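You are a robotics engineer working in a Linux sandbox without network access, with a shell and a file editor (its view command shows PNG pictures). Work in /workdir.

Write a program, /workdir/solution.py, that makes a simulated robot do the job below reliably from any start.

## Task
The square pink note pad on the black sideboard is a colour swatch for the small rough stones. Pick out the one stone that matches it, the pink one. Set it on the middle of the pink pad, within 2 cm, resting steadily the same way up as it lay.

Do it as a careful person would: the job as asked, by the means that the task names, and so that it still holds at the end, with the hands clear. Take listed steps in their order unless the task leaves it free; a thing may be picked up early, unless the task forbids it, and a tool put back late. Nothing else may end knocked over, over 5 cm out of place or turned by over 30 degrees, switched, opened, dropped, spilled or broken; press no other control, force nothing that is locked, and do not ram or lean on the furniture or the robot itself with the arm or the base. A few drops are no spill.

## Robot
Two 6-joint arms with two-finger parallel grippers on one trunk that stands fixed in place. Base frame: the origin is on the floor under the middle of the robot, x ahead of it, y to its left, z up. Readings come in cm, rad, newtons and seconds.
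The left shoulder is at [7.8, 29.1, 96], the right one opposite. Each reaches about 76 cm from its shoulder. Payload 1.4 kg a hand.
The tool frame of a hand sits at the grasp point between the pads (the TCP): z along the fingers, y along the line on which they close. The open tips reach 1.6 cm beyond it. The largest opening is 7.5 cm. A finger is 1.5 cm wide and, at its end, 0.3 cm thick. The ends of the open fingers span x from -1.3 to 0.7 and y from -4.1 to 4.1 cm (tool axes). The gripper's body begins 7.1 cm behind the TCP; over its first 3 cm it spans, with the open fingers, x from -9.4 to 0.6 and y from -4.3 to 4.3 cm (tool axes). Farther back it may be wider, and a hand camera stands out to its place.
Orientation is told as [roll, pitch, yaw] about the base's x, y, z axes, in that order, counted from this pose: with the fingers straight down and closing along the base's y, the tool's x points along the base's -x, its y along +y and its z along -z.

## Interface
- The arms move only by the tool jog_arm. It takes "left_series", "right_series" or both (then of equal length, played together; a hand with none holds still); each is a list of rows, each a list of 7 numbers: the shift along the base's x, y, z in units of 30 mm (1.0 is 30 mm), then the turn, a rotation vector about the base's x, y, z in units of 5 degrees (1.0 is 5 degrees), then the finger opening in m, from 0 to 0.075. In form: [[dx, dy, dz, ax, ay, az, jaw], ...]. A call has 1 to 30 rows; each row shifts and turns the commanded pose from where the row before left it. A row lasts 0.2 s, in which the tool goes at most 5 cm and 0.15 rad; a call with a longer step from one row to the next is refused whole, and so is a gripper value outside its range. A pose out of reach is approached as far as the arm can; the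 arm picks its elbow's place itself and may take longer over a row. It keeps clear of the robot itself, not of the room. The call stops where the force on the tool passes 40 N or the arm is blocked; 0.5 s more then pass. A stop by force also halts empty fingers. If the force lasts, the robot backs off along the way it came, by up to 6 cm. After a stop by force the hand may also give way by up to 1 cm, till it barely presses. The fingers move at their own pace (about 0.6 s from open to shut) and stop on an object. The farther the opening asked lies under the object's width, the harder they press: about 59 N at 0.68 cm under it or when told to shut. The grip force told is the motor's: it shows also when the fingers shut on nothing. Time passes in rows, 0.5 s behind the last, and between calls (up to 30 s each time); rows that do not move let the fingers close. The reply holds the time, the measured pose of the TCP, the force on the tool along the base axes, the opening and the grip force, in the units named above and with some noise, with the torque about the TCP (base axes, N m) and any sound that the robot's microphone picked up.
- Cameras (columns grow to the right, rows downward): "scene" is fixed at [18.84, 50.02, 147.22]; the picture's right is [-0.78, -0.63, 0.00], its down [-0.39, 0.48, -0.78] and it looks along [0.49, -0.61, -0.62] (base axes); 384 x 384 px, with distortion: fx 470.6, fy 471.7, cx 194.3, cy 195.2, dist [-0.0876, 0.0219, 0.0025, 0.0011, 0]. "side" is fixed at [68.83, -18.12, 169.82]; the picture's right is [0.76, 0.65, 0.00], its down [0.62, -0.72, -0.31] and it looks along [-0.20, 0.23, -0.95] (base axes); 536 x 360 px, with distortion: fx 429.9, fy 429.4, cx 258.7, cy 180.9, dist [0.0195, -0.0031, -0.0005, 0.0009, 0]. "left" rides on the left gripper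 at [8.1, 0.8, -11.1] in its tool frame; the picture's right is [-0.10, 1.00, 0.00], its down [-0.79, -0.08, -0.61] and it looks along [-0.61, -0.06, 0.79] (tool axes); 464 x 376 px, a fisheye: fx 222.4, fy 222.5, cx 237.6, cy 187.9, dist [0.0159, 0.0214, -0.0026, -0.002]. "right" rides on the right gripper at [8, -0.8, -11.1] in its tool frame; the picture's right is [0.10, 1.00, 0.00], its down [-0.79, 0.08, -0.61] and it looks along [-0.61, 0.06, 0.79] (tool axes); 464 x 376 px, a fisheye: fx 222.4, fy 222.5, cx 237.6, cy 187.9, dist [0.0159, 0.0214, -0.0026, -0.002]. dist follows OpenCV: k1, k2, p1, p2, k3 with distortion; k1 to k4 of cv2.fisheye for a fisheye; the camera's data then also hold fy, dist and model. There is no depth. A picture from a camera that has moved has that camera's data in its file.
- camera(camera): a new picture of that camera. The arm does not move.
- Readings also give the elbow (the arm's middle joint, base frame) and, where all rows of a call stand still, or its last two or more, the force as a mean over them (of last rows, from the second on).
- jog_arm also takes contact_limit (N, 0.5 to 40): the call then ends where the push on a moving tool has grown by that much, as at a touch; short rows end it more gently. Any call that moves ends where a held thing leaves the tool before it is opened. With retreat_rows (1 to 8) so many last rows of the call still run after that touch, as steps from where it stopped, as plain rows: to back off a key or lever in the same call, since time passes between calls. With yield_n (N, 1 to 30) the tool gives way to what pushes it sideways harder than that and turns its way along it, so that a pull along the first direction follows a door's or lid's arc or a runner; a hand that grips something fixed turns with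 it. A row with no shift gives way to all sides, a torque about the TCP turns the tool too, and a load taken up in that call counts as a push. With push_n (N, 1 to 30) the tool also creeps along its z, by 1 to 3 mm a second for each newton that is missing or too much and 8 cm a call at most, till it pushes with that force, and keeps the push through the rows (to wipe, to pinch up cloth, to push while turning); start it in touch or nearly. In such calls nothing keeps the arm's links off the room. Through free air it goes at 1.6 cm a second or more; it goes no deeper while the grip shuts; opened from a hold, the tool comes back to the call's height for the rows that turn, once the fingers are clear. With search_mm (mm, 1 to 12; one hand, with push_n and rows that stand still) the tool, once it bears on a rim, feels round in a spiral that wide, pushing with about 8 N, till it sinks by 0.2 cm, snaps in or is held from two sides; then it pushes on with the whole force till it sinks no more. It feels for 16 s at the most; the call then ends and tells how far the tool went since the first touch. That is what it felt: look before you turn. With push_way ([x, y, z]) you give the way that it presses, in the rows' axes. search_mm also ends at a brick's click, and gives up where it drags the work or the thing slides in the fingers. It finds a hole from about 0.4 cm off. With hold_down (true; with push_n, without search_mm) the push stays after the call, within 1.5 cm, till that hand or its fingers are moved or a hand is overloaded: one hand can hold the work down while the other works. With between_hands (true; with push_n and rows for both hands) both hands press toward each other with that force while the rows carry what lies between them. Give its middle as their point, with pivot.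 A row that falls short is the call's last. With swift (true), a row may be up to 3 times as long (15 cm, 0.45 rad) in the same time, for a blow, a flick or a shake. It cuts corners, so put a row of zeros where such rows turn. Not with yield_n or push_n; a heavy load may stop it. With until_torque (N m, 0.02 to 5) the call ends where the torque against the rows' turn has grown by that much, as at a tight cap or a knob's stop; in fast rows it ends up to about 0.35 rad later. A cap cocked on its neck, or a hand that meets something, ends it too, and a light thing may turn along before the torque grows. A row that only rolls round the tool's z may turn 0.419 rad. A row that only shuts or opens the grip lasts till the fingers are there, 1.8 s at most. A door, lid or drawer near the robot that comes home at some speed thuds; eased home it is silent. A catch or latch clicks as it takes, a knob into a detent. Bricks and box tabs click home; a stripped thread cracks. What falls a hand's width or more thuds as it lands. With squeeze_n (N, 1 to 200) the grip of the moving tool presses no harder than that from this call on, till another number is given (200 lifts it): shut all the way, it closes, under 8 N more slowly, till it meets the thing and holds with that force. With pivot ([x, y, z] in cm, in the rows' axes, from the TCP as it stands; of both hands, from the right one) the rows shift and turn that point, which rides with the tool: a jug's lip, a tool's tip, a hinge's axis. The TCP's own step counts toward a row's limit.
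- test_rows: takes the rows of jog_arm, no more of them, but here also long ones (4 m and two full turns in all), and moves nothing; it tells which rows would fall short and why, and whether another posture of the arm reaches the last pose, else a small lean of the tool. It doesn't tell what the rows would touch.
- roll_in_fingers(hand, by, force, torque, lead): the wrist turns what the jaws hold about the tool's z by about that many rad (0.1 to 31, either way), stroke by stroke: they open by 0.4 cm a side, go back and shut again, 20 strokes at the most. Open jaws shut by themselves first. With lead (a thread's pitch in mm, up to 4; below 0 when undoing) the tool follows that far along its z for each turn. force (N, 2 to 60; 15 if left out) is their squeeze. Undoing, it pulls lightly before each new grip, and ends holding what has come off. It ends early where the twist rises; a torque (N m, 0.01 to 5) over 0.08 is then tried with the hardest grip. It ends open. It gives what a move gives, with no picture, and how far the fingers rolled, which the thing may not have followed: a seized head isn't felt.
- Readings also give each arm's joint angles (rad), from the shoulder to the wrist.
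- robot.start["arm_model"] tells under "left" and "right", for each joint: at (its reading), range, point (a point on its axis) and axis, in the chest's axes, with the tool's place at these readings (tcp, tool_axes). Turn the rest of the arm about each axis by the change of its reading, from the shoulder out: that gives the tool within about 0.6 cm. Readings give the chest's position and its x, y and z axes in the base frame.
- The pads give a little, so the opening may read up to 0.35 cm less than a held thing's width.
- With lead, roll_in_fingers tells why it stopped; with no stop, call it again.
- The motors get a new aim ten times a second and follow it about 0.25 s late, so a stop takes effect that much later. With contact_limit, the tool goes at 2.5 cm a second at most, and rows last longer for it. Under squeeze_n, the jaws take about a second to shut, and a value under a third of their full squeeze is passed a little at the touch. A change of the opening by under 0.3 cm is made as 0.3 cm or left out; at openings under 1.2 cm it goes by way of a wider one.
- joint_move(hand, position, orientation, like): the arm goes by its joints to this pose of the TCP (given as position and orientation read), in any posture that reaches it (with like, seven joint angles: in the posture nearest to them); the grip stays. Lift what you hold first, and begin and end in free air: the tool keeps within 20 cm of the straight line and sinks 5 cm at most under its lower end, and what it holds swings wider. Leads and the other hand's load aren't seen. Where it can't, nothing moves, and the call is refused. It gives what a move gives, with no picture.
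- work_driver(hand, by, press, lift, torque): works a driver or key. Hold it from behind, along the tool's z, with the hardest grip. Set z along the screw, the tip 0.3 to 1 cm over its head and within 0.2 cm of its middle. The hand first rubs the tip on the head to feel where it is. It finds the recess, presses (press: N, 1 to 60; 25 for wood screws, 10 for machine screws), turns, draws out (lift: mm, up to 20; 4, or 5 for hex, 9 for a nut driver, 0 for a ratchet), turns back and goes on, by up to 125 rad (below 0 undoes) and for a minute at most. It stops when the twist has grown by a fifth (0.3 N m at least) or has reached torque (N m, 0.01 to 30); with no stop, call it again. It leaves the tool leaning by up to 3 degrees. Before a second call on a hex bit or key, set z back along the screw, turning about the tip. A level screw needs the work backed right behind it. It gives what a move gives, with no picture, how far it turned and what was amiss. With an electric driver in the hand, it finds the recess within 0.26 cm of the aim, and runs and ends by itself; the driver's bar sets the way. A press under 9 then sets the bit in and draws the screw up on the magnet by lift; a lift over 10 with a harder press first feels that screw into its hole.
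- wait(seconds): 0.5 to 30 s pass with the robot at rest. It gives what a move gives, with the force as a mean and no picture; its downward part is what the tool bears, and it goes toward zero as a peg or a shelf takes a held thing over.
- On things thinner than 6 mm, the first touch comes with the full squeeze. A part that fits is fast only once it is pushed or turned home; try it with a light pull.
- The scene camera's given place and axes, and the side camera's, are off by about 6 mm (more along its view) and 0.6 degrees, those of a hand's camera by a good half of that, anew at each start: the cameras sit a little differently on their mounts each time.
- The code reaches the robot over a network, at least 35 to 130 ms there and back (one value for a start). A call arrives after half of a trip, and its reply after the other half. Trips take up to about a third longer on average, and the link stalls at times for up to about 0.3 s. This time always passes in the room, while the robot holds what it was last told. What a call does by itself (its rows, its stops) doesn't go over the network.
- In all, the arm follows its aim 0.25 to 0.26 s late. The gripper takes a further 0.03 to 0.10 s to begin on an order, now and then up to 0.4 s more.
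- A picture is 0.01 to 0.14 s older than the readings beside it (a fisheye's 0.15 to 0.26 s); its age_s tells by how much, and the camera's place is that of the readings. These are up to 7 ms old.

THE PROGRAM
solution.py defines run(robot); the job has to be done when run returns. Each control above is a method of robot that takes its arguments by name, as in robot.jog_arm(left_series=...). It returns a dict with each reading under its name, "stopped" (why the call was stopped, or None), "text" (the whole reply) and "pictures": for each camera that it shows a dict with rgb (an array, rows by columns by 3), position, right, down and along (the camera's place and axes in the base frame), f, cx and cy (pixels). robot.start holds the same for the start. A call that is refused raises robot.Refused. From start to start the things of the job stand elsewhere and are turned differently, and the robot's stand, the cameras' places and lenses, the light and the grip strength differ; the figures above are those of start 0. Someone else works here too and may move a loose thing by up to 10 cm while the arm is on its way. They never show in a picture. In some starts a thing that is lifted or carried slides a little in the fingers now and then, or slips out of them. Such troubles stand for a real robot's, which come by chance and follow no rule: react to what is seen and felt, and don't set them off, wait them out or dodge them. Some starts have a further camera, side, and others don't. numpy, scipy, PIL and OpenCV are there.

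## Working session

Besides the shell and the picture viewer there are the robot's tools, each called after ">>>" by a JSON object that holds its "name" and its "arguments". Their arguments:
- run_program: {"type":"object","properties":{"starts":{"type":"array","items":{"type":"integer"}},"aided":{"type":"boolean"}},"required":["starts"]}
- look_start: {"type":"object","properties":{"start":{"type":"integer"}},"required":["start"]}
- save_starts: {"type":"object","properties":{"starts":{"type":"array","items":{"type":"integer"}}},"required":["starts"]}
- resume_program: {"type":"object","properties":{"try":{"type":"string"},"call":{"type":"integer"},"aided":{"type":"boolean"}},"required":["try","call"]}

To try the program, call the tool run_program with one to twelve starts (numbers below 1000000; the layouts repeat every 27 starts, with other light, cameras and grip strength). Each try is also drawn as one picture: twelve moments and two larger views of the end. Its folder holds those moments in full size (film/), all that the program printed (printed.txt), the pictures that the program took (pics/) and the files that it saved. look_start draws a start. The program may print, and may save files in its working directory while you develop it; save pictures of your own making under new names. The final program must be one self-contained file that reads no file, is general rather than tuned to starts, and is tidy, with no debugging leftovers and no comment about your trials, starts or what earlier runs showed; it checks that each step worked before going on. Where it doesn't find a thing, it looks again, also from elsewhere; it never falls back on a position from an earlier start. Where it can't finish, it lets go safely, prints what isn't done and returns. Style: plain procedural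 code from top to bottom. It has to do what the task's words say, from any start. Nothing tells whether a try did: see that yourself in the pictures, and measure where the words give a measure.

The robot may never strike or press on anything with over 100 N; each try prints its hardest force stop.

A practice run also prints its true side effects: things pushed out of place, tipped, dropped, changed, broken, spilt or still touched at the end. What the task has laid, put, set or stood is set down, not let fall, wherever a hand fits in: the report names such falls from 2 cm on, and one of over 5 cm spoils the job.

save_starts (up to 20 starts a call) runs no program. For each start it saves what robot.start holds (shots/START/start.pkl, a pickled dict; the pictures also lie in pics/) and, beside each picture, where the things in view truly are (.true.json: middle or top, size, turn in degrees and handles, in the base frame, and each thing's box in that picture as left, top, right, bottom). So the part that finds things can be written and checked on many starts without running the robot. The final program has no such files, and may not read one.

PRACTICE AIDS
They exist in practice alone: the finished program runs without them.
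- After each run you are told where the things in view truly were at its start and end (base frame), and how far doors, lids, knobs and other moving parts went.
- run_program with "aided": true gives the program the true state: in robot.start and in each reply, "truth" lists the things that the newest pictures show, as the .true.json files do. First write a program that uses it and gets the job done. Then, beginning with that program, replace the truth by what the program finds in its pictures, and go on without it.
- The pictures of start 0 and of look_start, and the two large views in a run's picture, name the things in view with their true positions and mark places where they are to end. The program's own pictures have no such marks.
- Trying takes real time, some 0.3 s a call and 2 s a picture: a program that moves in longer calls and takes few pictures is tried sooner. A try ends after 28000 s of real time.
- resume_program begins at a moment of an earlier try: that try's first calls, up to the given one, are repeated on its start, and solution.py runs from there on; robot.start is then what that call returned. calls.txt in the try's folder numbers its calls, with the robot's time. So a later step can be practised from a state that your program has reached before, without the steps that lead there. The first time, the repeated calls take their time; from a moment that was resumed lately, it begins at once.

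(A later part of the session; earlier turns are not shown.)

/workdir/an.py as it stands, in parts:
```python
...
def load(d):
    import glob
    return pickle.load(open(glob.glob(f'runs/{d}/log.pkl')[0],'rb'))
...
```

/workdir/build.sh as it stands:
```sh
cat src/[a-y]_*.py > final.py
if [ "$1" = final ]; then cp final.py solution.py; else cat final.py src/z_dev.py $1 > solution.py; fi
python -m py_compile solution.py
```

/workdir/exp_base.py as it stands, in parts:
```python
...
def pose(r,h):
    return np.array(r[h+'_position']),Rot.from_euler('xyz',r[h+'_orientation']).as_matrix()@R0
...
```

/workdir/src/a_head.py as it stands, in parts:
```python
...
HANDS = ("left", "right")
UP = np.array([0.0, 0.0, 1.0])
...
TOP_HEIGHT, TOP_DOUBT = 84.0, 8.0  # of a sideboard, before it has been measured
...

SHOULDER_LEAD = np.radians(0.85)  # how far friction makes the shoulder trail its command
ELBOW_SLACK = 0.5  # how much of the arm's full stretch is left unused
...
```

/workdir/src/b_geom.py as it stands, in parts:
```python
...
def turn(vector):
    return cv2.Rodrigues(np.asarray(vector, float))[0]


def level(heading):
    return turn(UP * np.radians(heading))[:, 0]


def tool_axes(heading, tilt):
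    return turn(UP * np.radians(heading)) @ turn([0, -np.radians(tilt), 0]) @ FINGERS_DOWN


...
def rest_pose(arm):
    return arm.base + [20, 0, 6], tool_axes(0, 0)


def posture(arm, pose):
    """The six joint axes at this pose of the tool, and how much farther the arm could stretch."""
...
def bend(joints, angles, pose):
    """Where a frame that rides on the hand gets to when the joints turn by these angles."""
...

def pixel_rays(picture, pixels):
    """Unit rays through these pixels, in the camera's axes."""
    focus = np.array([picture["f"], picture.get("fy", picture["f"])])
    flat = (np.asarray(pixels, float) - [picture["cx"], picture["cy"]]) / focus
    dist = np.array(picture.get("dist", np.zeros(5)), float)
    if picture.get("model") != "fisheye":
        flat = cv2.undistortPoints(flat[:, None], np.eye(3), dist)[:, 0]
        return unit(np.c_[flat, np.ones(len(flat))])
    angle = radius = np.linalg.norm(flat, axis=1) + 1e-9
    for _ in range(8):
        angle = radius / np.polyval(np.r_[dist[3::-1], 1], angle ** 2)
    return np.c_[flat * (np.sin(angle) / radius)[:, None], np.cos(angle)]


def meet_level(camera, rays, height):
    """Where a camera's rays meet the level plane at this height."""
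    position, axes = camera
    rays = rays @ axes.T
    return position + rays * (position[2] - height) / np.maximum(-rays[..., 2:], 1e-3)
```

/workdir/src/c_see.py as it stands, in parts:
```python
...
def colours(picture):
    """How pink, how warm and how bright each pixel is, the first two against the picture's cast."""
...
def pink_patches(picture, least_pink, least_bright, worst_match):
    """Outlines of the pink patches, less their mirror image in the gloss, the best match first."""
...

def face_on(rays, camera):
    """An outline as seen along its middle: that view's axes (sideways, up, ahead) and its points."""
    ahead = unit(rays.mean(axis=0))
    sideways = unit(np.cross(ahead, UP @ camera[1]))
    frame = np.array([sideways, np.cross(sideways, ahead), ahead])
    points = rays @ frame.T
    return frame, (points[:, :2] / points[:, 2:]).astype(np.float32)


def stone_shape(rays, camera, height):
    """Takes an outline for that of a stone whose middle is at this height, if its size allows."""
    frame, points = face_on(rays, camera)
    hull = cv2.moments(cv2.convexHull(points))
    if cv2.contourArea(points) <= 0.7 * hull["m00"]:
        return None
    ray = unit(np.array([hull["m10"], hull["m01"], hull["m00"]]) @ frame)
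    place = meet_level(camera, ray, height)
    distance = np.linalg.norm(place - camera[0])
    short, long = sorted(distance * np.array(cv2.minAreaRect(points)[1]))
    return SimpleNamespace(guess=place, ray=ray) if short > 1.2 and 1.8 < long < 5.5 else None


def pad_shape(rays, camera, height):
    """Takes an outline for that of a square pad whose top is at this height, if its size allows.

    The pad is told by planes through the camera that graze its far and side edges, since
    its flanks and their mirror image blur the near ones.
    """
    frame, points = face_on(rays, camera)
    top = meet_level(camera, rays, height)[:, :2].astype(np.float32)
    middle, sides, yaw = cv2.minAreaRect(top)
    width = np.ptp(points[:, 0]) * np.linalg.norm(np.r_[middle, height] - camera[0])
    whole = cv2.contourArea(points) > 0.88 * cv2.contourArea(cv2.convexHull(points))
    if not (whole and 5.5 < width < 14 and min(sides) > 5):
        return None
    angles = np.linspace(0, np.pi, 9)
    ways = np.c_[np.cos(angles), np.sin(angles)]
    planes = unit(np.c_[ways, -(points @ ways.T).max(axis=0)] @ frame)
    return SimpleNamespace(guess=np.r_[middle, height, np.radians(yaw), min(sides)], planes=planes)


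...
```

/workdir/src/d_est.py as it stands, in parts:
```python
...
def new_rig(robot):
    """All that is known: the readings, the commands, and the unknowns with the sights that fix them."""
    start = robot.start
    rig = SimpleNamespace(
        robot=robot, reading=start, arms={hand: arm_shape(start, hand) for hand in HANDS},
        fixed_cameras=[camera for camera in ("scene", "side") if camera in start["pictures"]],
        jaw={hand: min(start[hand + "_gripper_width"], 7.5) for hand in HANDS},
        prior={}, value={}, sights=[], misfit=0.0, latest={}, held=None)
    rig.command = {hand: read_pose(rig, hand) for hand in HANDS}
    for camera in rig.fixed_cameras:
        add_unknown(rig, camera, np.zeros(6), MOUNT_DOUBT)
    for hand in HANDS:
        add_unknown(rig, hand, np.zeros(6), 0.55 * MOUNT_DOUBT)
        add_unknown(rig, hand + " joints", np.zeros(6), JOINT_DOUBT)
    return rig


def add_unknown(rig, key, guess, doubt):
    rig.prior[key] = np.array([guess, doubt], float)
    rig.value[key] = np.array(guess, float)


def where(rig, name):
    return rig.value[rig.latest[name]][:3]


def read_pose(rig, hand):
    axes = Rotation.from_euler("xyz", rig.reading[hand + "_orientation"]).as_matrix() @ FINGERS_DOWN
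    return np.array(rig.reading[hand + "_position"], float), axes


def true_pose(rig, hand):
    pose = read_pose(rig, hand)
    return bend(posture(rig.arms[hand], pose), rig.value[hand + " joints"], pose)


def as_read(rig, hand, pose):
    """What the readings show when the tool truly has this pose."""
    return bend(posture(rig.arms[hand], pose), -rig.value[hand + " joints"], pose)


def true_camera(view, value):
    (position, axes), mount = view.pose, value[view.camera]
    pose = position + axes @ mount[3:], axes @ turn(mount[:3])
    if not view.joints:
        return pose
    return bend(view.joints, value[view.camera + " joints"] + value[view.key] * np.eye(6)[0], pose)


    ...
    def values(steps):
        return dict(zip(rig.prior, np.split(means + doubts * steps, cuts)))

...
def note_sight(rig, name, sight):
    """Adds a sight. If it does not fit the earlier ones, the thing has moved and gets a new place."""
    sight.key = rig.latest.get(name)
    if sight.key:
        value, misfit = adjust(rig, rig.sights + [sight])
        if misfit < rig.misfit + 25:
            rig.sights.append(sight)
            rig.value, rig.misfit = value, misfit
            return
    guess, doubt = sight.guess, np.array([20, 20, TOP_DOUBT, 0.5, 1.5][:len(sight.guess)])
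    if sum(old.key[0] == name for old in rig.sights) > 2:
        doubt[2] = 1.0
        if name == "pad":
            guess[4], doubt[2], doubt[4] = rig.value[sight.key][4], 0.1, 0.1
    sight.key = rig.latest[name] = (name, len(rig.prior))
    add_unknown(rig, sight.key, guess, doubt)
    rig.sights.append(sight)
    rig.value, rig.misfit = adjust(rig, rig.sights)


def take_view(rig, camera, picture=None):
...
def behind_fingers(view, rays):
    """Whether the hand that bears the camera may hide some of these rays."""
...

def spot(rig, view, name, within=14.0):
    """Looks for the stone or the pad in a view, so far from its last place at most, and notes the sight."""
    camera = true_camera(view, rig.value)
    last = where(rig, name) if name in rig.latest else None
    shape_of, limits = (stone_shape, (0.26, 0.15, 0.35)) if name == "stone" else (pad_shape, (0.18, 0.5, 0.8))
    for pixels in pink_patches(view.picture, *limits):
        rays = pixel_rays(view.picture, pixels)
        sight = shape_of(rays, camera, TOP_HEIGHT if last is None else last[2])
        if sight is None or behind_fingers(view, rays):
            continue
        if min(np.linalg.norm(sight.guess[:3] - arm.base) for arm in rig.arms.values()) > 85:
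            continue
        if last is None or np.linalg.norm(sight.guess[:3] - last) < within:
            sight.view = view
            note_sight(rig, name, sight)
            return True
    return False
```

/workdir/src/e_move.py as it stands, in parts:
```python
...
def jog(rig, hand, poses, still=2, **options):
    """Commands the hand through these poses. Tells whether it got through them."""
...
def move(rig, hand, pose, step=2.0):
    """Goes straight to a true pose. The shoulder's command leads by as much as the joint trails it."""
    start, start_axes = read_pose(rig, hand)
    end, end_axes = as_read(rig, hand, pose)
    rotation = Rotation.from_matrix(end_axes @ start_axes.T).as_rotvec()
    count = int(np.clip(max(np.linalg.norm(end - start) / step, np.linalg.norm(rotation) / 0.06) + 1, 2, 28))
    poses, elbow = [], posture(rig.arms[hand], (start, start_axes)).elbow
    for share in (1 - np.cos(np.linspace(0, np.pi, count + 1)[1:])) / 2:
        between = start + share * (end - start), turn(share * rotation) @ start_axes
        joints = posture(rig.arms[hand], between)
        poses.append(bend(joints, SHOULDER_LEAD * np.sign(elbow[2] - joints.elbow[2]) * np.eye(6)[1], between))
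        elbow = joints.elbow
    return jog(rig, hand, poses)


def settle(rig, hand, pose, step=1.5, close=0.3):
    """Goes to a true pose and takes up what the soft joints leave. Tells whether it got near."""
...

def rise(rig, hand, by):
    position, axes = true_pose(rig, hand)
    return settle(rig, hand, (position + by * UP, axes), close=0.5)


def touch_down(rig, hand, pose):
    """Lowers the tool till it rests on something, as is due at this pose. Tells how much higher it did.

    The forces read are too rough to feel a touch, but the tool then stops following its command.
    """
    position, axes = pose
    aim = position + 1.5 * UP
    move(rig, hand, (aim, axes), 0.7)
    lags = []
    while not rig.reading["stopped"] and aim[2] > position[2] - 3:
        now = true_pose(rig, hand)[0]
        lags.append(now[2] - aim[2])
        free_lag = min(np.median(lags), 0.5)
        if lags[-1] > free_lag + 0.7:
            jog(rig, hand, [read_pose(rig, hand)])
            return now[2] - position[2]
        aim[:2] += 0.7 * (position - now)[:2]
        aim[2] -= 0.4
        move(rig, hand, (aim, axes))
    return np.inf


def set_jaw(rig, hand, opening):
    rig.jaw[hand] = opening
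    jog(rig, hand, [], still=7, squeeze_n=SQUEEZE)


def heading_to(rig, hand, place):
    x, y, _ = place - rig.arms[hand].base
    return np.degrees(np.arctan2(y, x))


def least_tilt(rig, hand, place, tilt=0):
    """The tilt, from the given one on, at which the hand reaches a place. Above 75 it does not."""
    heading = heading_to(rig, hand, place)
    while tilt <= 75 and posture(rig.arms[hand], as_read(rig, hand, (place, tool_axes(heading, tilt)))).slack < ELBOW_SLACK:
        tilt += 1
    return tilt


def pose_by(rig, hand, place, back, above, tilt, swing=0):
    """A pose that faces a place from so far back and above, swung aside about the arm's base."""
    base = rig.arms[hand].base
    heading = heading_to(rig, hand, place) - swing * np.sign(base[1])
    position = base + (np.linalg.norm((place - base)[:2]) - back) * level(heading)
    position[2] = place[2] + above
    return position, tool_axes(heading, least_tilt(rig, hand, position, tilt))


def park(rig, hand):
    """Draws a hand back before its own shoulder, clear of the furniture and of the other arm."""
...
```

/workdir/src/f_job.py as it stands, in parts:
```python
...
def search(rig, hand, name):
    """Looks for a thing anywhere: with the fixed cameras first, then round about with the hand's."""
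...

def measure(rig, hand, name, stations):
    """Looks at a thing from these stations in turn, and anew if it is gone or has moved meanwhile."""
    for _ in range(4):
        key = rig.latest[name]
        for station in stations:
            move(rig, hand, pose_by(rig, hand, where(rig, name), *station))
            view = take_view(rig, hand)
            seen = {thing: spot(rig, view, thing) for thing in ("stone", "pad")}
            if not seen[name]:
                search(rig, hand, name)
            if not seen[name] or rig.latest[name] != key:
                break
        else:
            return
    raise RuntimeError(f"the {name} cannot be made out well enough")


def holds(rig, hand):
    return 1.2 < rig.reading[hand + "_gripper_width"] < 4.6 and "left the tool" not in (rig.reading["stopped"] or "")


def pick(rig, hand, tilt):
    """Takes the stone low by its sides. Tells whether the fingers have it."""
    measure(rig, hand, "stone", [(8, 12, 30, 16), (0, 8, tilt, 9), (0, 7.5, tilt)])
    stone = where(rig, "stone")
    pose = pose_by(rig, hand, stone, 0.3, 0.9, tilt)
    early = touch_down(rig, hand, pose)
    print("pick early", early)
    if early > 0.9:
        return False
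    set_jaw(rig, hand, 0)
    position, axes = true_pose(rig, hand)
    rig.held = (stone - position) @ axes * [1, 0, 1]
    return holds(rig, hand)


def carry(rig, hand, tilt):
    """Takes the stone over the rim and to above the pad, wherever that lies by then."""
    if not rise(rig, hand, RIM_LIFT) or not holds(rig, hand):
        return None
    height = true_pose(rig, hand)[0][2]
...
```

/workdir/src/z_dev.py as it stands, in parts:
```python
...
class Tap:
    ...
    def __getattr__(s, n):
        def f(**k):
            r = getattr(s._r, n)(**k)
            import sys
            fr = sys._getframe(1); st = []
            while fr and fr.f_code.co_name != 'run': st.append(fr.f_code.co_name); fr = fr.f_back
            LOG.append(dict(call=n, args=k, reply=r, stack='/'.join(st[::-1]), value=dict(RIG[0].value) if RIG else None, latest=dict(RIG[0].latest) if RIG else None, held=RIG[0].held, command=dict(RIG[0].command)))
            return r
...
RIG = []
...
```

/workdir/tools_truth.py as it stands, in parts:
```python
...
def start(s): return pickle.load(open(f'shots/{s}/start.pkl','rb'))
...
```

```bash
cd /workdir; cp -r src src_v2; python - <<'EOF'
import re
def sub(f,a,b,new):
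    s=open(f).read();i=s.index(a);j=s.index(b,i) if b else len(s);open(f,'w').write(s[:i]+new+s[j:])
sub('src/a_head.py','SHOULDER_LEAD =',None,'''SHOULDER = np.eye(6)[1]  # picks out the joint that lowers the arm
SHOULDER_LEAD = np.radians(0.85)  # how far friction makes it trail its command
ELBOW_SLACK = 0.5  # how much of the arm's full stretch is left unused

WORK_TILT = 50  # any flatter, and the hand's camera hangs lower than the fingertips
MOST_TIP = 13  # the stone may be set down tipped by this much and still settles as it lay
OPENING = 5.3
SQUEEZE = 15  # N
RIM_LIFT = 4.5  # takes the stone and the fingertips over the rim of a shallow dish
NEAR_ENOUGH = 1.4  # to the pad's middle: 2 cm are asked, less the error of measuring
ROUNDS = 7
''')
s=open('src/b_geom.py').read()
s=s.replace('''def pixel_rays(''','''def swung_up(arm, pose, by):
    """Where the tool gets to when the shoulder alone lifts it by so much."""
    joints = posture(arm, pose)
    return bend(joints, -by / np.linalg.norm((pose[0] - joints.points[1])[:2]) * SHOULDER, pose)


def pixel_rays(''')
open('src/b_geom.py','w').write(s)

s=open('src/c_see.py').read()
s=s.replace('''def face_on(''','''def rings_on_pad(picture, camera, pad, radius):
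    """The outline of a stone on the pad, if there is one: pink on pink, it shows by its sharp dark rim."""
    pink, _, bright = colours(picture)
    pixels = np.indices(bright.shape)[::-1].reshape(2, -1).T
    rays = pixel_rays(picture, pixels)

    def over_pad(height, margin):
        offsets = (meet_level(camera, rays, pad[2] + height) - pad[:3]) @ turn(UP * pad[3])
        return (np.abs(offsets).max(axis=1) < pad[4] / 2 - margin).reshape(bright.shape)

    scale = picture["f"] / np.linalg.norm(pad[:3] - camera[0])
    slopes = np.array(np.gradient(np.log(bright + 8))) * scale * over_pad(0, 0.5)
    steepness = np.linalg.norm(slopes, axis=0) + 1e-6
    slopes *= np.clip(steepness / 0.3 - 1, 0, 1) / steepness
    reach = int(1.6 * radius * scale) + 1
    ways = np.mgrid[-reach:reach + 1, -reach:reach + 1] / scale
    spans = np.linalg.norm(ways, axis=0) + 1e-6
    ring = np.exp(-((spans - radius) / 0.35) ** 2)
    score = sum(cv2.filter2D(slope, -1, way / spans * ring / ring.sum()) for slope, way in zip(slopes, ways))
    score *= over_pad(1, 0) & (pink > 0.18) & (bright > 20)
    angles = np.linspace(0, 2 * np.pi, 24)
    circle = radius * scale * np.c_[np.cos(angles), np.sin(angles)]
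    return [pixels[score.argmax()] + circle] if score.max() > 0.16 else []


def face_on(''')
s=s.replace('''    return SimpleNamespace(guess=place, ray=ray) if short > 1.2 and 1.8 < long < 5.5 else None''','''    if not (short > 1.2 and 1.8 < long < 5.5):
        return None
    return SimpleNamespace(guess=place, ray=ray, radius=distance * np.sqrt(hull["m00"] / np.pi))''')
s=s.replace("min(sides) > 5)","min(sides) > 4.5)")
open('src/c_see.py','w').write(s)

s=open('src/d_est.py').read()
s=s.replace("latest={}, held=None)","latest={}, tilt=WORK_TILT)")
s=s.replace('''def read_pose(''','''def new_place(rig, name, guess, height_doubt=1.0):
    """Begins anew on a thing's place. Its height and size are kept once they have been measured."""
    doubt = np.array([20, 20, TOP_DOUBT, 0.5, 1.5][:len(guess)])
    if sum(sight.key[0] == name for sight in rig.sights) > 2:
        doubt[2] = height_doubt
        if name == "pad":
            guess[4], doubt[2], doubt[4] = rig.value[rig.latest[name]][4], 0.1, 0.1
    rig.latest[name] = (name, len(rig.prior))
    add_unknown(rig, rig.latest[name], guess, doubt)


def off_middle(rig, place):
    return np.linalg.norm((place - where(rig, "pad"))[:2])


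def read_pose(''')
i=s.index("    guess, doubt = sight.guess");j=s.index("    rig.sights.append(sight)\n    rig.value, rig.misfit = adjust")
s=s[:i]+'''    new_place(rig, name, sight.guess)
    sight.key = rig.latest[name]
'''+s[j:]
i=s.index("def spot(")
s=s[:i]+'''def outlines(rig, view, name, within):
    """What may be the stone or the pad in a view, the likeliest first."""
    if name == "pad":
        return pink_patches(view.picture, 0.18, 0.5, 0.8)
    found = pink_patches(view.picture, 0.26, 0.15, 0.35)
    if "stone" in rig.latest and off_middle(rig, where(rig, "stone")) < within:
        radius = np.median([sight.radius for sight in rig.sights if sight.key[0] == "stone"])
        found += rings_on_pad(view.picture, true_camera(view, rig.value), rig.value[rig.latest["pad"]], radius)
    return found


def spot(rig, view, name, within=14.0):
    """Looks for the stone or the pad in a view, so far from its last place at most, and notes the sight."""
    camera = true_camera(view, rig.value)
    last = where(rig, name) if name in rig.latest else None
    shape_of = stone_shape if name == "stone" else pad_shape
    for pixels in outlines(rig, view, name, within):
        rays = pixel_rays(view.picture, pixels)
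        sight = shape_of(rays, camera, TOP_HEIGHT if last is None else last[2])
        if sight is None or behind_fingers(view, rays):
            continue
        if min(np.linalg.norm(sight.guess[:3] - arm.base) for arm in rig.arms.values()) > 85:
            continue
        if last is None or np.linalg.norm(sight.guess[:3] - last) < within:
            sight.view = view
            note_sight(rig, name, sight)
            return True
    return False
'''
open('src/d_est.py','w').write(s)

s=open('src/e_move.py').read()
s=s.replace("* np.eye(6)[1], between","* SHOULDER, between")
open('src/e_move.py','w').write(s)
sub('src/e_move.py','def rise(','def set_jaw(','''def rise(rig, hand, by):
    return settle(rig, hand, swung_up(rig.arms[hand], true_pose(rig, hand), by), close=0.5)


def touch_down(rig, hand, pose):
    """Lowers the tool till it rests on something, as is due at this pose. Tells how much higher it did.

    The forces read are too rough to feel a touch, but the tool then stops following its command.
    The shoulder alone does the lowering, so that no other joint's friction can feign that.
    """
    arm = rig.arms[hand]
    settle(rig, hand, swung_up(arm, pose, 2.0), 0.7)
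    free_lag, height = 1.7, read_pose(rig, hand)[0][2]
    while not rig.reading["stopped"] and rig.command[hand][0][2] > as_read(rig, hand, pose)[0][2] - 5:
        jog(rig, hand, [swung_up(arm, rig.command[hand], -0.4)], still=3)
        last_height, height = height, read_pose(rig, hand)[0][2]
        lag = height - rig.command[hand][0][2]
        if last_height - height > 0.25:
            free_lag = lag
        elif lag > free_lag + 0.6:
            jog(rig, hand, [read_pose(rig, hand)])
            return true_pose(rig, hand)[0][2] - pose[0][2]
    return np.inf


''')
s=open('src/e_move.py').read()
s=s.replace('''def pose_by(''','''def within_reach(rig, hand, place, tilt):
    """Draws a place towards the arm's base till the hand reaches it at this tilt."""
    while least_tilt(rig, hand, place, tilt) > tilt:
        place = place - 0.2 * level(heading_to(rig, hand, place))
    return place


def pose_by(''')
open('src/e_move.py','w').write(s)

sub('src/f_job.py','def measure(',None,'''def measure(rig, hand, name, stations):
    """Looks at a thing from these stations in turn, and anew if it is gone or has moved meanwhile."""
    for _ in range(5):
        key = rig.latest[name]
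        for station in stations:
            move(rig, hand, pose_by(rig, hand, where(rig, name), *station))
            view = take_view(rig, hand)
            pad_is_bare = off_middle(rig, where(rig, "stone")) > 6
            seen = {"pad": (name == "pad" or pad_is_bare) and spot(rig, view, "pad"), "stone": spot(rig, view, "stone")}
            if not seen[name]:
                print("UNSEEN", name, station)
                search(rig, hand, name)
            if not seen[name] or rig.latest[name] != key:
                break
        else:
            return
    raise RuntimeError(f"the {name} cannot be made out well enough")


def survey(rig, hand):
    rig.jaw[hand] = OPENING
    measure(rig, hand, "pad", [(12, 14, 22)])
    measure(rig, hand, "stone", [(16, 17, 30)])


def best_hand(rig, last_hand):
    """The hand that reaches the stone, and then the pad, with the least tilt over the working one."""
    return min(HANDS, key=lambda hand: [least_tilt(rig, hand, where(rig, name) + UP, WORK_TILT)
                                        for name in ("stone", "pad")] + [hand != last_hand])


def holds(rig, hand):
    return rig.jaw[hand] == 0 and 1.2 < rig.reading[hand + "_gripper_width"] < 4.6 \\
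        and "left the tool" not in (rig.reading["stopped"] or "")


def pick(rig, hand):
    """Takes the stone low by its sides. Gives the grip, if the fingers have it."""
    measure(rig, hand, "stone", [(8, 12, 30, 16), (0, 8, rig.tilt, 9), (0, 7.5, rig.tilt)])
    stone = where(rig, "stone")
    tilt = least_tilt(rig, hand, stone + 0.7 * UP, rig.tilt)
    if tilt > 75:
        raise RuntimeError("the stone lies out of reach")
    early = touch_down(rig, hand, pose_by(rig, hand, stone, 0.3, 0.7, tilt))
    print("pick", hand, "tilt", tilt, "early %.1f" % early)
    if early > 1.1:
        rig.tilt = WORK_TILT if rig.tilt < 40 else rig.tilt - 8
        return None
    set_jaw(rig, hand, 0)
    position, axes = true_pose(rig, hand)
    grip = SimpleNamespace(pose=(position, axes), tilt=tilt, offset=(stone - position) @ axes * [1, 0, 1])
    return grip if holds(rig, hand) else None


def landing(rig, hand, grip):
    """The tool's pose that sets the stone on the pad's middle, or as near to it as this hand can."""
    pad = where(rig, "pad")
    offset = tool_axes(heading_to(rig, hand, pad), grip.tilt) @ grip.offset
    place = within_reach(rig, hand, pad + 1.7 * UP - offset * [1, 1, 0], grip.tilt + MOST_TIP)
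    print("landing short %.1f" % off_middle(rig, place + offset), "lean", least_tilt(rig, hand, place, grip.tilt))
    return pose_by(rig, hand, place, 0, 0, grip.tilt)


def deliver(rig, hand, grip):
    """Carries the stone low to the pad, wherever that lies by then, and lowers it. Tells whether it rests."""
    if not rise(rig, hand, RIM_LIFT) or not holds(rig, hand):
        return False
    height = grip.pose[0][2] + RIM_LIFT
    for _ in range(3):
        key = rig.latest["pad"]
        above = within_reach(rig, hand, np.r_[where(rig, "pad")[:2], height], grip.tilt)
        if not settle(rig, hand, pose_by(rig, hand, above, 0, 0, grip.tilt), 1.0, 0.8) or not holds(rig, hand):
            return False
        if spot(rig, take_view(rig, hand), "pad") and rig.latest["pad"] == key:
            early = touch_down(rig, hand, landing(rig, hand, grip))
            print("place early %.1f" % early)
            return early < 1.6 and holds(rig, hand)
        print("pad not confirmed")
    return False


def put_back(rig, hand, grip):
    position, axes = true_pose(rig, hand)
    above = swung_up(rig.arms[hand], grip.pose, RIM_LIFT)
    rise(rig, hand, max(above[0][2] - position[2], 0))
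    move(rig, hand, above, 1.0)
    if holds(rig, hand):
        touch_down(rig, hand, grip.pose)


def transfer(rig, hand):
    """One try at bringing the stone to the pad. It ends with the hand open and lifted."""
    grip = pick(rig, hand)
    guess, height_doubt = where(rig, "stone"), 0.5
    if grip:
        if not deliver(rig, hand, grip) and holds(rig, hand):
            print("PUT BACK", rig.reading["stopped"])
            put_back(rig, hand, grip)
        if not holds(rig, hand):
            print("LOST", rig.reading["stopped"], rig.reading["clock"])
        position, axes = true_pose(rig, hand)
        guess = np.r_[(position + axes @ grip.offset)[:2], guess[2]]
        if off_middle(rig, guess) < 3:
            guess[2], height_doubt = where(rig, "pad")[2] + 0.9, 0.25 if holds(rig, hand) else 0.7
    else:
        print("NO GRIP", rig.reading["stopped"], rig.reading[hand + "_gripper_width"])
    new_place(rig, "stone", guess, height_doubt)
    set_jaw(rig, hand, OPENING)
    rise(rig, hand, 6)


def do_job(rig):
    for name in ("pad", "stone"):
        views = (take_view(rig, camera, rig.robot.start["pictures"][camera]) for camera in rig.fixed_cameras)
        if not any(spot(rig, view, name) for view in views):
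            search(rig, "left", name)
    hand = None
    for _ in range(ROUNDS):
        if best_hand(rig, hand) != hand:
            hand = best_hand(rig, hand)
            park(rig, HANDS[hand == "left"])
            survey(rig, hand)
        transfer(rig, hand)
        survey(rig, hand)
        print("off %.1f" % off_middle(rig, where(rig, "stone")))
        if off_middle(rig, where(rig, "stone")) < NEAR_ENOUGH:
            return
    raise RuntimeError(f"the stone still lies {off_middle(rig, where(rig, 'stone')):.1f} cm from the pad's middle")


def run(robot):
    rig = new_rig(robot)
    try:
        do_job(rig)
    except (RuntimeError, robot.Refused) as trouble:
        print("Not done:", trouble)
    for hand in HANDS:
        park(rig, hand)
''')
s=open('src/z_dev.py').read().replace(" held=RIG[0].held,","");open('src/z_dev.py','w').write(s)
s=open('src/e_move.py').read()
s=s.replace('''    position, axes = true_pose(rig, hand)
    if position[2] < base[2] + 2:''','''    position, axes = true_pose(rig, hand)
    if np.linalg.norm(position - rest_pose(rig.arms[hand])[0]) < 3:
        return
    if position[2] < base[2] + 2:''')
open('src/e_move.py','w').write(s)
EOF
sh build.sh; cat > bh.py <<'EOF'
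from an import *
import time
for s in range(27):
    S=pickle.load(open(f'shots/{s}/start.pkl','rb'));rig=new_rig(SimpleNamespace(start=S))
    for name in('pad','stone'):
        assert any(spot(rig,take_view(rig,c,S['pictures'][c]),name) for c in rig.fixed_cameras)
    print(s,best_hand(rig,None),[[least_tilt(rig,h,where(rig,n)+UP) for n in('stone','pad')] for h in HANDS],where(rig,'stone'),where(rig,'pad'),'r %.2f'%rig.sights[-1].radius)
EOF
python bh.py
```

```text
0 left [[34, 68], [76, 26]] [65.9 16.4 84.0] [ 62.5 -17.2  83.0] r 1.50
1 left [[39, 60], [66, 25]] [66.6 10.9 84.0] [ 61.8 -14.9  81.9] r 1.46
2 left [[38, 57], [67, 26]] [66.4 11.5 84.0] [ 61.8 -13.1  83.4] r 1.49
3 left [[35, 46], [76, 28]] [66.7 17.0 84.0] [60.7 -8.1 83.2] r 1.47
4 left [[34, 46], [75, 29]] [65.8 15.6 84.0] [61.0 -7.8 83.0] r 1.50
5 left [[41, 59], [53, 24]] [65.4  5.3 84.0] [ 61.3 -14.9  83.0] r 1.48
6 left [[39, 58], [56, 18]] [65.4  7.2 84.0] [ 59.3 -16.7  82.2] r 1.41
7 left [[30, 58], [70, 18]] [63.9 16.1 84.0] [ 59.0 -16.9  83.4] r 1.42
8 left [[0, 25], [43, 0]] [50.5 17.4 84.0] [ 47.1 -10.2  83.2] r 1.46
9 left [[40, 63], [71, 23]] [67.5 11.8 84.0] [ 61.3 -16.5  83.4] r 1.45
10 left [[38, 59], [76, 22]] [67.5 15.2 84.0] [ 60.3 -15.9  83.3] r 1.45
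11 left [[41, 67], [51, 22]] [65.0  4.2 84.0] [ 60.9 -18.6  83.7] r 1.39
12 left [[36, 59], [76, 31]] [66.9 16.6 84.0] [ 63.4 -12.0  83.3] r 1.50
13 left [[34, 53], [64, 20]] [64.8 12.2 84.0] [ 59.4 -14.3  81.7] r 1.42
14 left [[28, 44], [56, 21]] [62.0 12.0 84.0] [ 58.3 -10.1  83.4] r 1.50
15 left [[32, 42], [74, 28]] [65.0 16.4 84.0] [60.0 -6.1 82.8] r 1.44
16 left [[24, 33], [63, 20]] [61.3 16.6 84.0] [55.9 -5.3 82.9] r 1.49
17 left [[39, 58], [69, 23]] [66.7 12.0 84.0] [ 60.6 -15.2  83.2] r 1.40
18 left [[38, 51], [76, 35]] [67.4 15.0 84.0] [63.5 -6.8 83.3] r 1.47
19 left [[32, 52], [72, 23]] [64.7 15.7 84.0] [ 60.1 -12.4  83.2] r 1.48
20 left [[39, 56], [76, 37]] [68.0 15.5 84.0] [64.9 -8.2 82.6] r 1.43
21 left [[29, 61], [54, 8]] [61.9 11.0 84.0] [ 55.6 -21.8  82.5] r 1.30
22 left [[25, 44], [66, 13]] [62.0 16.9 84.0] [ 55.6 -13.0  83.1] r 1.48
23 left [[38, 59], [52, 13]] [64.4  5.8 84.0] [ 57.4 -19.0  83.1] r 1.38
24 left [[42, 65], [58, 22]] [66.5  6.8 84.0] [ 60.9 -17.8  82.7] r 1.31
25 left [[24, 46], [62, 16]] [61.2 15.9 84.0] [ 56.8 -12.9  83.5] r 1.47
26 left [[36, 64], [63, 19]] [65.4 10.9 84.0] [ 60.0 -18.6  82.2] r 1.39
```

>>> {"name": "run_program", "arguments": {"starts": [0,11,24,9,21,26], "aided": true}}

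```text
start 0: the program ran to its end; ended at 166 s after 92 calls; force stops 0; side effects: none; picture: runs/015_start0/film.png
truly, at the start (base frame, cm): rhodonite stone middle [66.4, 16.1, 83.5], turned -144.0 degrees; sticky notes middle [62.3, -16.8, 82.5], turned -86.0 degrees; quartz stone middle [64.7, 11.1, 83.5], turned -72.0 degrees; coral piece middle [63.4, 31.3, 86.8], turned -90.0 degrees; stone dish middle [69.0, 12.5, 83.9], turned -90.0 degrees; quartz stone middle [69.0, 8.0, 83.7], turned 0.0 degrees; malachite stone middle [59.5, -30.0, 82.9], turned -90.0 degrees
truly, at the end (base frame, cm): rhodonite stone middle [61.9, -16.2, 84.0], turned -177.0 degrees; sticky notes middle [62.3, -16.8, 82.5], turned -86.0 degrees; malachite stone middle [59.5, -30.0, 82.9], turned -90.0 degrees; coral piece middle [63.4, 31.3, 86.8], turned -90.0 degrees; table flag middle [66.5, -35.7, 105.5], turned 40.0 degrees; pyrite cluster middle [62.8, -42.5, 83.9], turned -90.0 degrees
truly, parts that move: salt lamp switch turns from 0 (shut) to 50 (open) degrees: 50 at the start, 50 to 50 on the way, 50 at the end; black sideboard top drawer slides from 0 (shut) to 280 (open) mm: 0 at the start, 0 to 0 on the way, 0 at the end
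pick left tilt 50 early -0.5
landing short 0.0 lean 63
place early 2.0
PUT BACK None
off 33.8
pick left tilt 50 early -0.3
landing short 0.0 lean 63
place early 0.4
off 0.8

start 11: the program ran to its end; ended at 118 s after 65 calls; force stops 0; side effects: none; picture: runs/015_start11/film.png
truly, at the start (base frame, cm): rhodonite stone middle [66.4, 6.1, 83.5], turned -144.0 degrees; sticky notes middle [62.3, -17.0, 82.5], turned -145.0 degrees; quartz stone middle [64.7, 1.1, 83.5], turned -72.0 degrees; malachite stone middle [59.5, -40.0, 82.9], turned -90.0 degrees; quartz stone middle [69.0, -2.0, 83.7], turned 0.0 degrees; coral piece middle [63.4, 21.3, 86.8], turned -90.0 degrees
truly, at the end (base frame, cm): rhodonite stone middle [61.8, -16.8, 84.0], turned -175.0 degrees; sticky notes middle [62.3, -17.0, 82.5], turned -145.0 degrees; malachite stone middle [59.5, -40.0, 82.9], turned -90.0 degrees; coral piece middle [63.4, 21.3, 86.8], turned -90.0 degrees; table flag middle [66.5, -45.7, 105.5], turned 40.0 degrees
truly, parts that move: salt lamp switch turns from 0 (shut) to 50 (open) degrees: 50 at the start, 50 to 50 on the way, 50 at the end; black sideboard top drawer slides from 0 (shut) to 280 (open) mm: 0 at the start, 0 to 0 on the way, 0 at the end
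pick left tilt 50 early 1.0
NO GRIP None 0.0
off 24.0
pick left tilt 50 early 0.4
landing short 0.6 lean 63
place early 0.6
off 1.0

start 24: the program ran to its end; ended at 76 s after 42 calls; force stops 0; side effects: none; picture: runs/015_start24/film.png
truly, at the start (base frame, cm): rhodonite stone middle [66.4, 6.1, 83.5], turned -144.0 degrees; sticky notes middle [61.2, -18.2, 82.5], turned -85.0 degrees; quartz stone middle [64.7, 1.1, 83.5], turned -72.0 degrees; malachite stone middle [59.5, -40.0, 82.9], turned -90.0 degrees; coral piece middle [63.4, 21.3, 86.8], turned -90.0 degrees; quartz stone middle [69.0, -2.0, 83.7], turned 0.0 degrees
truly, at the end (base frame, cm): rhodonite stone middle [61.6, -18.4, 84.0], turned -170.0 degrees; sticky notes middle [61.2, -18.2, 82.5], turned -85.0 degrees; malachite stone middle [59.5, -40.0, 82.9], turned -90.0 degrees; coral piece middle [63.4, 21.3, 86.8], turned -90.0 degrees; table flag middle [66.5, -45.7, 105.5], turned 40.0 degrees
truly, parts that move: black sideboard top drawer slides from 0 (shut) to 280 (open) mm: 0 at the start, 0 to 0 on the way, 0 at the end
pick left tilt 50 early -0.2
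landing short 0.4 lean 63
place early -0.2
off 0.3

start 9: the program ran to its end; ended at 89 s after 50 calls; force stops 0; side effects: none; picture: runs/015_start9/film.png
truly, at the start (base frame, cm): rhodonite stone middle [66.4, 11.1, 83.5], turned -144.0 degrees; sticky notes middle [59.8, -17.3, 82.5], turned -148.0 degrees; malachite stone middle [59.5, -35.0, 82.9], turned -90.0 degrees; coral piece middle [63.4, 26.3, 86.8], turned -90.0 degrees; quartz stone middle [64.7, 6.1, 83.5], turned -72.0 degrees
truly, at the end (base frame, cm): rhodonite stone middle [60.1, -17.0, 84.0], turned -176.0 degrees; sticky notes middle [59.8, -17.3, 82.5], turned -148.0 degrees; malachite stone middle [59.5, -35.0, 82.9], turned -90.0 degrees; coral piece middle [63.4, 26.3, 86.8], turned -90.0 degrees; table flag middle [66.5, -40.7, 105.5], turned 40.0 degrees; pyrite cluster middle [62.8, -47.5, 83.9], turned -90.0 degrees
truly, parts that move: black sideboard top drawer slides from 0 (shut) to 280 (open) mm: 0 at the start, 0 to 0 on the way, 0 at the end; salt lamp switch turns from 0 (shut) to 50 (open) degrees: 50 at the start, 50 to 50 on the way, 50 at the end
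pick left tilt 50 early 0.3
landing short 0.0 lean 60
place early 0.2
off 0.3

start 21: the program ran to its end; ended at 77 s after 41 calls; force stops 0; side effects: none; picture: runs/015_start21/film.png
truly, at the start (base frame, cm): rhodonite stone middle [61.4, 11.1, 83.5], turned -144.0 degrees; sticky notes middle [55.3, -22.2, 82.5], turned 35.0 degrees; malachite stone middle [54.5, -35.0, 82.9], turned -90.0 degrees; coral piece middle [58.4, 26.3, 86.8], turned -90.0 degrees; quartz stone middle [59.7, 6.1, 83.5], turned -72.0 degrees; quartz stone middle [64.0, 3.0, 83.7], turned 0.0 degrees; salt lamp middle [71.0, -17.5, 92.2], turned -90.0 degrees; table flag middle [61.5, -40.7, 105.5], turned 40.0 degrees; pile of bulletins middle [68.9, 46.1, 86.3], turned -93.0 degrees; stone dish middle [64.0, 7.5, 83.9], turned -90.0 degrees; document folder middle [69.0, 46.0, 83.7], turned -88.0 degrees
truly, at the end (base frame, cm): rhodonite stone middle [55.8, -23.0, 84.0], turned 175.0 degrees; sticky notes middle [55.3, -22.2, 82.5], turned 35.0 degrees; malachite stone middle [54.5, -35.0, 82.9], turned -90.0 degrees; coral piece middle [58.4, 26.3, 86.8], turned -90.0 degrees; table flag middle [61.5, -40.7, 105.5], turned 40.0 degrees; pyrite cluster middle [57.8, -47.5, 83.9], turned -90.0 degrees; small pot middle [55.5, -58.0, 85.1], turned -90.0 degrees
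truly, parts that move: salt lamp switch turns from 0 (shut) to 50 (open) degrees: 50 at the start, 50 to 50 on the way, 50 at the end; black sideboard top drawer slides from 0 (shut) to 280 (open) mm: 0 at the start, 0 to 0 on the way, 0 at the end
pick left tilt 50 early 0.1
landing short 0.0 lean 61
place early 0.3
off 0.6

start 26: the program ran to its end; ended at 418 s after 226 calls; force stops 0; side effects: rhodonite tipped; picture: runs/015_start26/film.png
truly, at the start (base frame, cm): rhodonite stone middle [66.4, 11.1, 83.5], turned -144.0 degrees; sticky notes middle [60.8, -17.0, 82.5], turned -52.0 degrees; coral piece middle [63.4, 26.3, 86.8], turned -90.0 degrees
truly, at the end (base frame, cm): rhodonite stone middle [57.8, -2.4, 83.1], turned 174.0 degrees; sticky notes middle [60.8, -17.0, 82.5], turned -52.0 degrees; malachite stone middle [59.5, -35.0, 82.9], turned -90.0 degrees; coral piece middle [63.4, 26.3, 86.8], turned -90.0 degrees; table flag middle [66.5, -40.7, 105.5], turned 40.0 degrees; pyrite cluster middle [62.8, -47.5, 83.9], turned -90.0 degrees
truly, parts that move: black sideboard top drawer slides from 0 (shut) to 280 (open) mm: 0 at the start, 0 to 0 on the way, 0 at the end; salt lamp switch turns from 0 (shut) to 50 (open) degrees: 50 at the start, 50 to 50 on the way, 50 at the end
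pick left tilt 50 early 0.9
pad not confirmed
pad not confirmed
pad not confirmed
PUT BACK None
off 28.8
pick left tilt 50 early 1.4
NO GRIP None 5.28
off 28.8
pick left tilt 42 early 2.1
NO GRIP None 5.28
off 28.7
pick left tilt 34 early 0.3
pad not confirmed
pad not confirmed
pad not confirmed
PUT BACK None
off 28.5
pick left tilt 35 early -0.0
pad not confirmed
pad not confirmed
pad not confirmed
PUT BACK None
off 28.2
pick left tilt 35 early 1.8
NO GRIP None 5.28
off 28.2
pick left tilt 50 early 0.0
LOST stopped in row 19 (left hand): the held thing left the tool; the commanded pose is now the measured one 399.7
off 15.2
Not done: the stone still lies 15.2 cm from the pad's middle
```

```bash
cd /workdir; python an.py 015_start26 jcn 0 45; python refc.py '015_*' 2>&1 | cut -c1-200
```

```text
0    scene ('pad', 6) dm 0.5 err [-0.8 -1.6 -0.8] [7.2] dq [ 0.0  0.0  0.0  0.0  0.0 -0.0]
0    scene ('stone', 7) dm 0.0 err [-1.0 -0.2  0.5] [] dq [-0.0  0.0 -0.0  0.0 -0.0 -0.0]
1 r park [ 26.0 -29.9 102.2] t1 w 7.49 lag [-0.1 -0.1  0.1] st [66.4, 11.1, 83.5] 0  
2 l survey/measure [ 51.2 -10.5  95.8] t41 w 5.28 lag [-0.2 -0.1 -0.5] st [66.4, 11.1, 83.5] 0  
3 camera left do_job/survey/measure/take_view
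3    left ('pad', 6) dm 1.2 err [-0.9  0.3  0.8] [7.2] dq [ 0.1  0.8 -0.4  0.4 -0.2  0.5]
4 l survey/measure [ 49.8  15.6 101.1] t30 w 5.28 lag [0.1 0.2 0.6] st [66.4, 11.1, 83.5] 0  
5 camera left do_job/survey/measure/take_view
5    left ('pad', 6) dm 2.6 err [-0.9 -0.3  0.2] [7.5] dq [ 0.2  1.0 -0.4  0.7  1.0  2.9]
5    left ('stone', 7) dm 0.2 err [-1.3 -0.1  0.6] [] dq [ 0.1  1.1 -0.5  0.7  1.1  3.1]
6 l transfer/pick/measure [50.9  0.1 95.8] t30 w 5.28 lag [ 0.0 -0.2 -0.4] st [66.4, 11.1, 83.5] 0  
7 camera left do_job/transfer/pick/measure/take_view
7    left ('stone', 7) dm 1.4 err [-1.2 -0.3  0.0] [] dq [-0.2  1.2 -0.6  1.1  0.7  2.6]
8 l transfer/pick/measure [61.2  1.7 91.0] t49 w 5.28 lag [ 0.2  0.2 -0.4] st [66.4, 11.1, 83.5] 0  
9 camera left do_job/transfer/pick/measure/take_view
9    left ('stone', 7) dm 1.8 err [-1.4 -0.3 -0.2] [] dq [-0.3  1.2 -1.0  1.9  0.6  2.4]
10 l transfer/pick/measure [64.9 10.6 90.6] t50 w 5.28 lag [ 0.1  0.2 -0.7] st [66.4, 11.1, 83.5] 0  
11 camera left do_job/transfer/pick/measure/take_view
11    left ('stone', 7) dm 0.5 err [-1.4 -0.3 -0.3] [] dq [-0.3  1.1 -0.9  2.0  0.6  2.2]
12 l transfer/pick/touch_down/settle [65.1 10.5 86.0] t52 w 5.28 lag [-0.1  0.3 -1.0] st [66.4, 11.1, 83.5] 0  
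13 l transfer/pick/touch_down [65.0 10.5 85.5] t51 w 5.28 lag [-0.1  0.3 -0.9] st [66.4, 11.1, 83.5] 0  
14 l transfer/pick/touch_down [64.9 10.5 85.2] t51 w 5.28 lag [-0.1  0.3 -1.0] st [66.4, 11.1, 83.5] 0  
15 l transfer/pick/touch_down [65.0 10.5 85.0] t51 w 5.28 lag [-0.3  0.3 -1.2] st [66.4, 11.1, 83.5] 0  
16 l transfer/pick/touch_down [65.1 10.6 84.9] t51 w 5.28 lag [-0.4  0.3 -1.4] st [66.4, 11.1, 83.5] 0  
17 l transfer/pick/touch_down [65.1 10.7 84.8] t51 w 5.28 lag [-0.5  0.2 -1.7] st [66.4, 11.1, 83.5] 0  
18 l transfer/pick/touch_down [65.1 10.6 84.9] t51 w 5.28 lag [-0.0  0.1 -0.1] st [66.4, 11.1, 83.5] 0  
19 l transfer/pick/set_jaw [65.1 10.6 84.9] t52 w 2.69 lag [-0.1  0.0 -0.1] st [66.2, 10.9, 83.5] 1  
20 l transfer/deliver/rise/settle [65.6 10.4 88.7] t55 w 2.69 lag [0.2 0.0 1.7] st [66.8, 10.7, 87.2] 3  
21 l transfer/deliver/rise/settle [65.7 10.4 89.2] t55 w 2.69 lag [0.3 0.0 1.8] st [66.8, 10.7, 87.7] 3  
22 l transfer/deliver/settle [ 56.2 -14.2  88.7] t50 w 2.69 lag [-0.1 -0.3 -0.3] st [57.6, -13.9, 87.1] 2  
23 camera left do_job/transfer/deliver/take_view
24 l transfer/deliver/settle [ 56.2 -14.3  88.8] t49 w 2.69 lag [-0.1 -0.2 -0.4] st [57.6, -14.0, 87.1] 3  
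25 camera left do_job/transfer/deliver/take_view
26 l transfer/deliver/settle [ 56.2 -14.3  89.1] t50 w 2.69 lag [ 0.0 -0.3  1.3] st [57.5, -14.0, 87.4] 2  
27 camera left do_job/transfer/deliver/take_view
28 l transfer/put_back/rise/settle [ 56.3 -14.2  89.3] t49 w 2.69 lag [ 0.0 -0.2  1.1] st [57.5, -14.0, 87.6] 2  
29 l transfer/put_back [65.6 10.2 89.1] t55 w 2.69 lag [0.2 0.2 1.2] st [66.7, 10.3, 87.7] 4  
30 l transfer/put_back/touch_down/settle [65.3 10.3 86.6] t53 w 2.69 lag [ 0.0  0.2 -0.6] st [66.4, 10.5, 85.2] 2  
31 l transfer/put_back/touch_down/settle [65.1 10.6 86.5] t52 w 2.69 lag [0.5 0.1 1.5] st [66.2, 10.8, 85.0] 1  
32 l transfer/put_back/touch_down/settle [65.7 10.4 87.2] t53 w 2.69 lag [-0.0  0.2 -0.7] st [66.9, 10.6, 85.9] 2  
33 l transfer/put_back/touch_down/settle [65.6 10.4 87.0] t53 w 2.69 lag [0.1 0.2 1.0] st [66.7, 10.6, 85.6] 1  
34 l transfer/put_back/touch_down [65.5 10.5 86.7] t53 w 2.69 lag [0.2 0.1 1.0] st [66.6, 10.7, 85.2] 1  
35 l transfer/put_back/touch_down [65.4 10.6 86.5] t53 w 2.69 lag [0.2 0.1 0.8] st [66.5, 10.8, 85.1] 1  
36 l transfer/put_back/touch_down [65.4 10.6 86.4] t52 w 2.69 lag [0.2 0.1 0.5] st [66.5, 10.8, 85.0] 1  
37 l transfer/put_back/touch_down [65.3 10.6 86.3] t52 w 2.69 lag [0.2 0.1 0.2] st [66.4, 10.8, 84.9] 1  
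38 l transfer/put_back/touch_down [65.2 10.6 86.3] t52 w 2.69 lag [0.1 0.1 0.0] st [66.4, 10.8, 84.9] 1  
39 l transfer/set_jaw [65.2 10.5 86.3] t52 w 5.28 lag [0.1 0.1 0.0] st [66.2, 10.9, 83.5] 0  
40 l transfer/rise/settle [65.8 10.3 92.0] t57 w 5.28 lag [0.0 0.0 1.3] st [66.2, 10.9, 83.5] 0  
41 l survey/measure [50.8 -9.6 96.2] t39 w 5.28 lag [-0.2 -0.1 -0.5] st [66.2, 10.9, 83.5] 0  
42 camera left do_job/survey/measure/take_view
42    left ('pad', 6) dm 0.6 err [-1.2 -0.8 -0.6] [7.6] dq [-0.4  1.2 -0.9  2.0  0.6  2.3]
43 l survey/measure [ 49.9  15.3 100.3] t31 w 5.28 lag [-0.1  0.3  0.6] st [66.2, 10.9, 83.5] 0  
44 camera left do_job/survey/measure/take_view
44    left ('pad', 6) dm 1.4 err [-1.2 -0.8 -0.5] [7.6] dq [-0.4  1.1 -0.9  2.0  0.7  2.3]
44    left ('stone', 16) dm 0.0 err [-1.2 -0.4 -0.3] [] dq [-0.4  1.1 -0.9  2.0  0.7  2.3]
45 l transfer/pick/measure [50.7 -0.4 94.8] t30 w 5.28 lag [ 0.1 -0.1 -0.4] st [66.2, 10.9, 83.5] 0  
015_start0 misfit 54/16 [-0.04  2.82 -3.49  3.97 -0.19 -0.88] [-0.06 -0.02 -0.22]
   21 stone tilt 50 tcp-thing ref [-0.34  0.23  0.12] est [-0.25 -0.02  0.20] w 2.8 stone moved [-0.09  0.39  0.00] tilt 0 0
   32 pad tilt 64 tcp-thing ref [-0.58 -0.26  3.77] est [-0.11 -0.06  3.71] w 2.78 stone moved [-0.06  0.08  0.50] tilt 13 13
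   50 pad tilt 50 tcp-thing ref [-3.31 33.27  0.48] est [-3.22 33.14  0.39] w 5.29 stone moved [0.00 0.00 0.00] tilt 1 0
   72 stone tilt 51 tcp-thing ref [-0.09  0.47  0.13] est [-0.00  0.09  0.39] w 2.78 stone moved [-0.03  0.61  0.00] tilt 0 0
   85 pad tilt 63 tcp-thing ref [-1.02 -0.28  2.25] est [-0.24 -0.21  2.08] w 5.29 stone moved [ 0.14 -0.01 -1.00] tilt 11 0
015_start11 misfit 43/18 [ 0.46  1.85 -2.83  3.59 -0.75  0.20] [0.07 0.14 0.11]
   18 stone tilt 52 tcp-thing ref [0.39 0.19 1.28] est [0.20 0.00 1.75] w 0.0 stone moved [-0.54  0.00  0.00] tilt 0 0
   46 stone tilt 52 tcp-thing ref [0.02 0.31 0.70] est [0.19 0.20 1.12] w 2.76 stone moved [ 0.04 -0.09  0.00] tilt 0 0
   58 pad tilt 64 tcp-thing ref [-0.37 -0.16  2.05] est [-0.06  0.09  2.26] w 5.33 stone moved [ 0.06 -0.08  0.00] tilt 3 0
015_start21 misfit 9/8 [ 0.16  0.48 -0.83 -0.51  0.39  0.33] [0.02 0.05 0.15]
   20 stone tilt 51 tcp-thing ref [0.15 0.01 0.54] est [ 0.06 -0.05  0.78] w 2.82 stone moved [ 0.22 -0.03  0.00] tilt 0 0
   34 pad tilt 62 tcp-thing ref [0.52 0.11 1.93] est [0.58 0.20 1.96] w 5.27 stone moved [ 0.00  0.00 -0.10] tilt 5 0
015_start24 misfit 13/10 [ 0.63  0.89 -1.35 -0.01  1.87 -0.36] [0.01 0.07 0.01]
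   20 stone tilt 51 tcp-thing ref [-0.32 -0.03  0.49] est [-0.21 -0.11  0.51] w 3.02 stone moved [0.09 0.04 0.00] tilt 0 0
   35 pad tilt 64 tcp-thing ref [-0.28 -0.01  1.52] est [-0.15  0.03  1.49] w 5.34 stone moved [ 0.08  0.07 -0.10] tilt 6 0
015_start26 misfit 80/46 [ 0.53  1.33 -1.91  2.31  0.71  2.61] [-0.06  0.06  0.76]
   18 stone tilt 52 tcp-thing ref [-0.74  0.08  1.87] est [ 0.13 -0.13  1.64] w 2.69 stone moved [-0.13 -0.25  0.00] tilt 0 1
   38 pad tilt 53 tcp-thing ref [-3.63 28.57  3.69] est [-3.00 28.58  3.79] w 5.28 stone moved [-0.22  0.04 -1.40] tilt 1 0
   55 stone tilt 52 tcp-thing ref [-0.61 -0.03  2.21] est [ 0.09 -0.25  2.12] w 5.28 stone moved [0.00 0.00 0.00] tilt 0 0
   76 stone tilt 44 tcp-thing ref [-0.68  0.13  2.86] est [ 0.13 -0.12  2.77] w 5.28 stone moved [0.00 0.00 0.00] tilt 0 0
   100 stone tilt 35 tcp-thing ref [-1.02  0.28  0.98] est [-0.01  0.07  0.99] w 2.83 stone moved [ 0.22 -0.04  0.40] tilt 0 2
   117 pad tilt 34 tcp-thing ref [-4.29 28.22  1.53] est [-3.38 28.24  1.79] w 5.28 stone moved [-0.03  0.10  0.00] tilt 3 0
   140 stone tilt 36 tcp-thing ref [-0.92  0.07  0.72] est [-0.03 -0.14  0.69] w 2.8 stone moved [ 0.03 -0.10  0.00] tilt 0 0
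   162 pad tilt 35 tcp-thing ref [-3.94 28.02  1.04] est [-2.94 27.97  1.16] w 5.28 stone moved [0.00 0.00 0.00] tilt 0 0
   184 stone tilt 37 tcp-thing ref [-0.88  0.12  2.56] est [ 0.18 -0.18  2.50] w 5.28 stone moved [0.00 0.00 0.00] tilt 0 0
   214 stone tilt 50 tcp-thing ref [-0.76  0.16  0.74] est [ 0.14 -0.12  0.73] w 2.8 stone moved [0.00 0.00 0.00] tilt 0 0
015_start9 misfit 21/9 [ 0.45  1.11 -1.91  1.11  1.14  0.06] [-0.09  0.08 -0.52]
   26 stone tilt 50 tcp-thing ref [0.41 0.25 0.60] est [-0.12  0.08  1.01] w 2.81 stone moved [-0.09  0.29  0.00] tilt 0 2
   42 pad tilt 60 tcp-thing ref [0.20 0.04 2.08] est [ 0.53 -0.01  1.92] w 5.33 stone moved [ 0.08  0.07 -0.20] tilt 9 0
```

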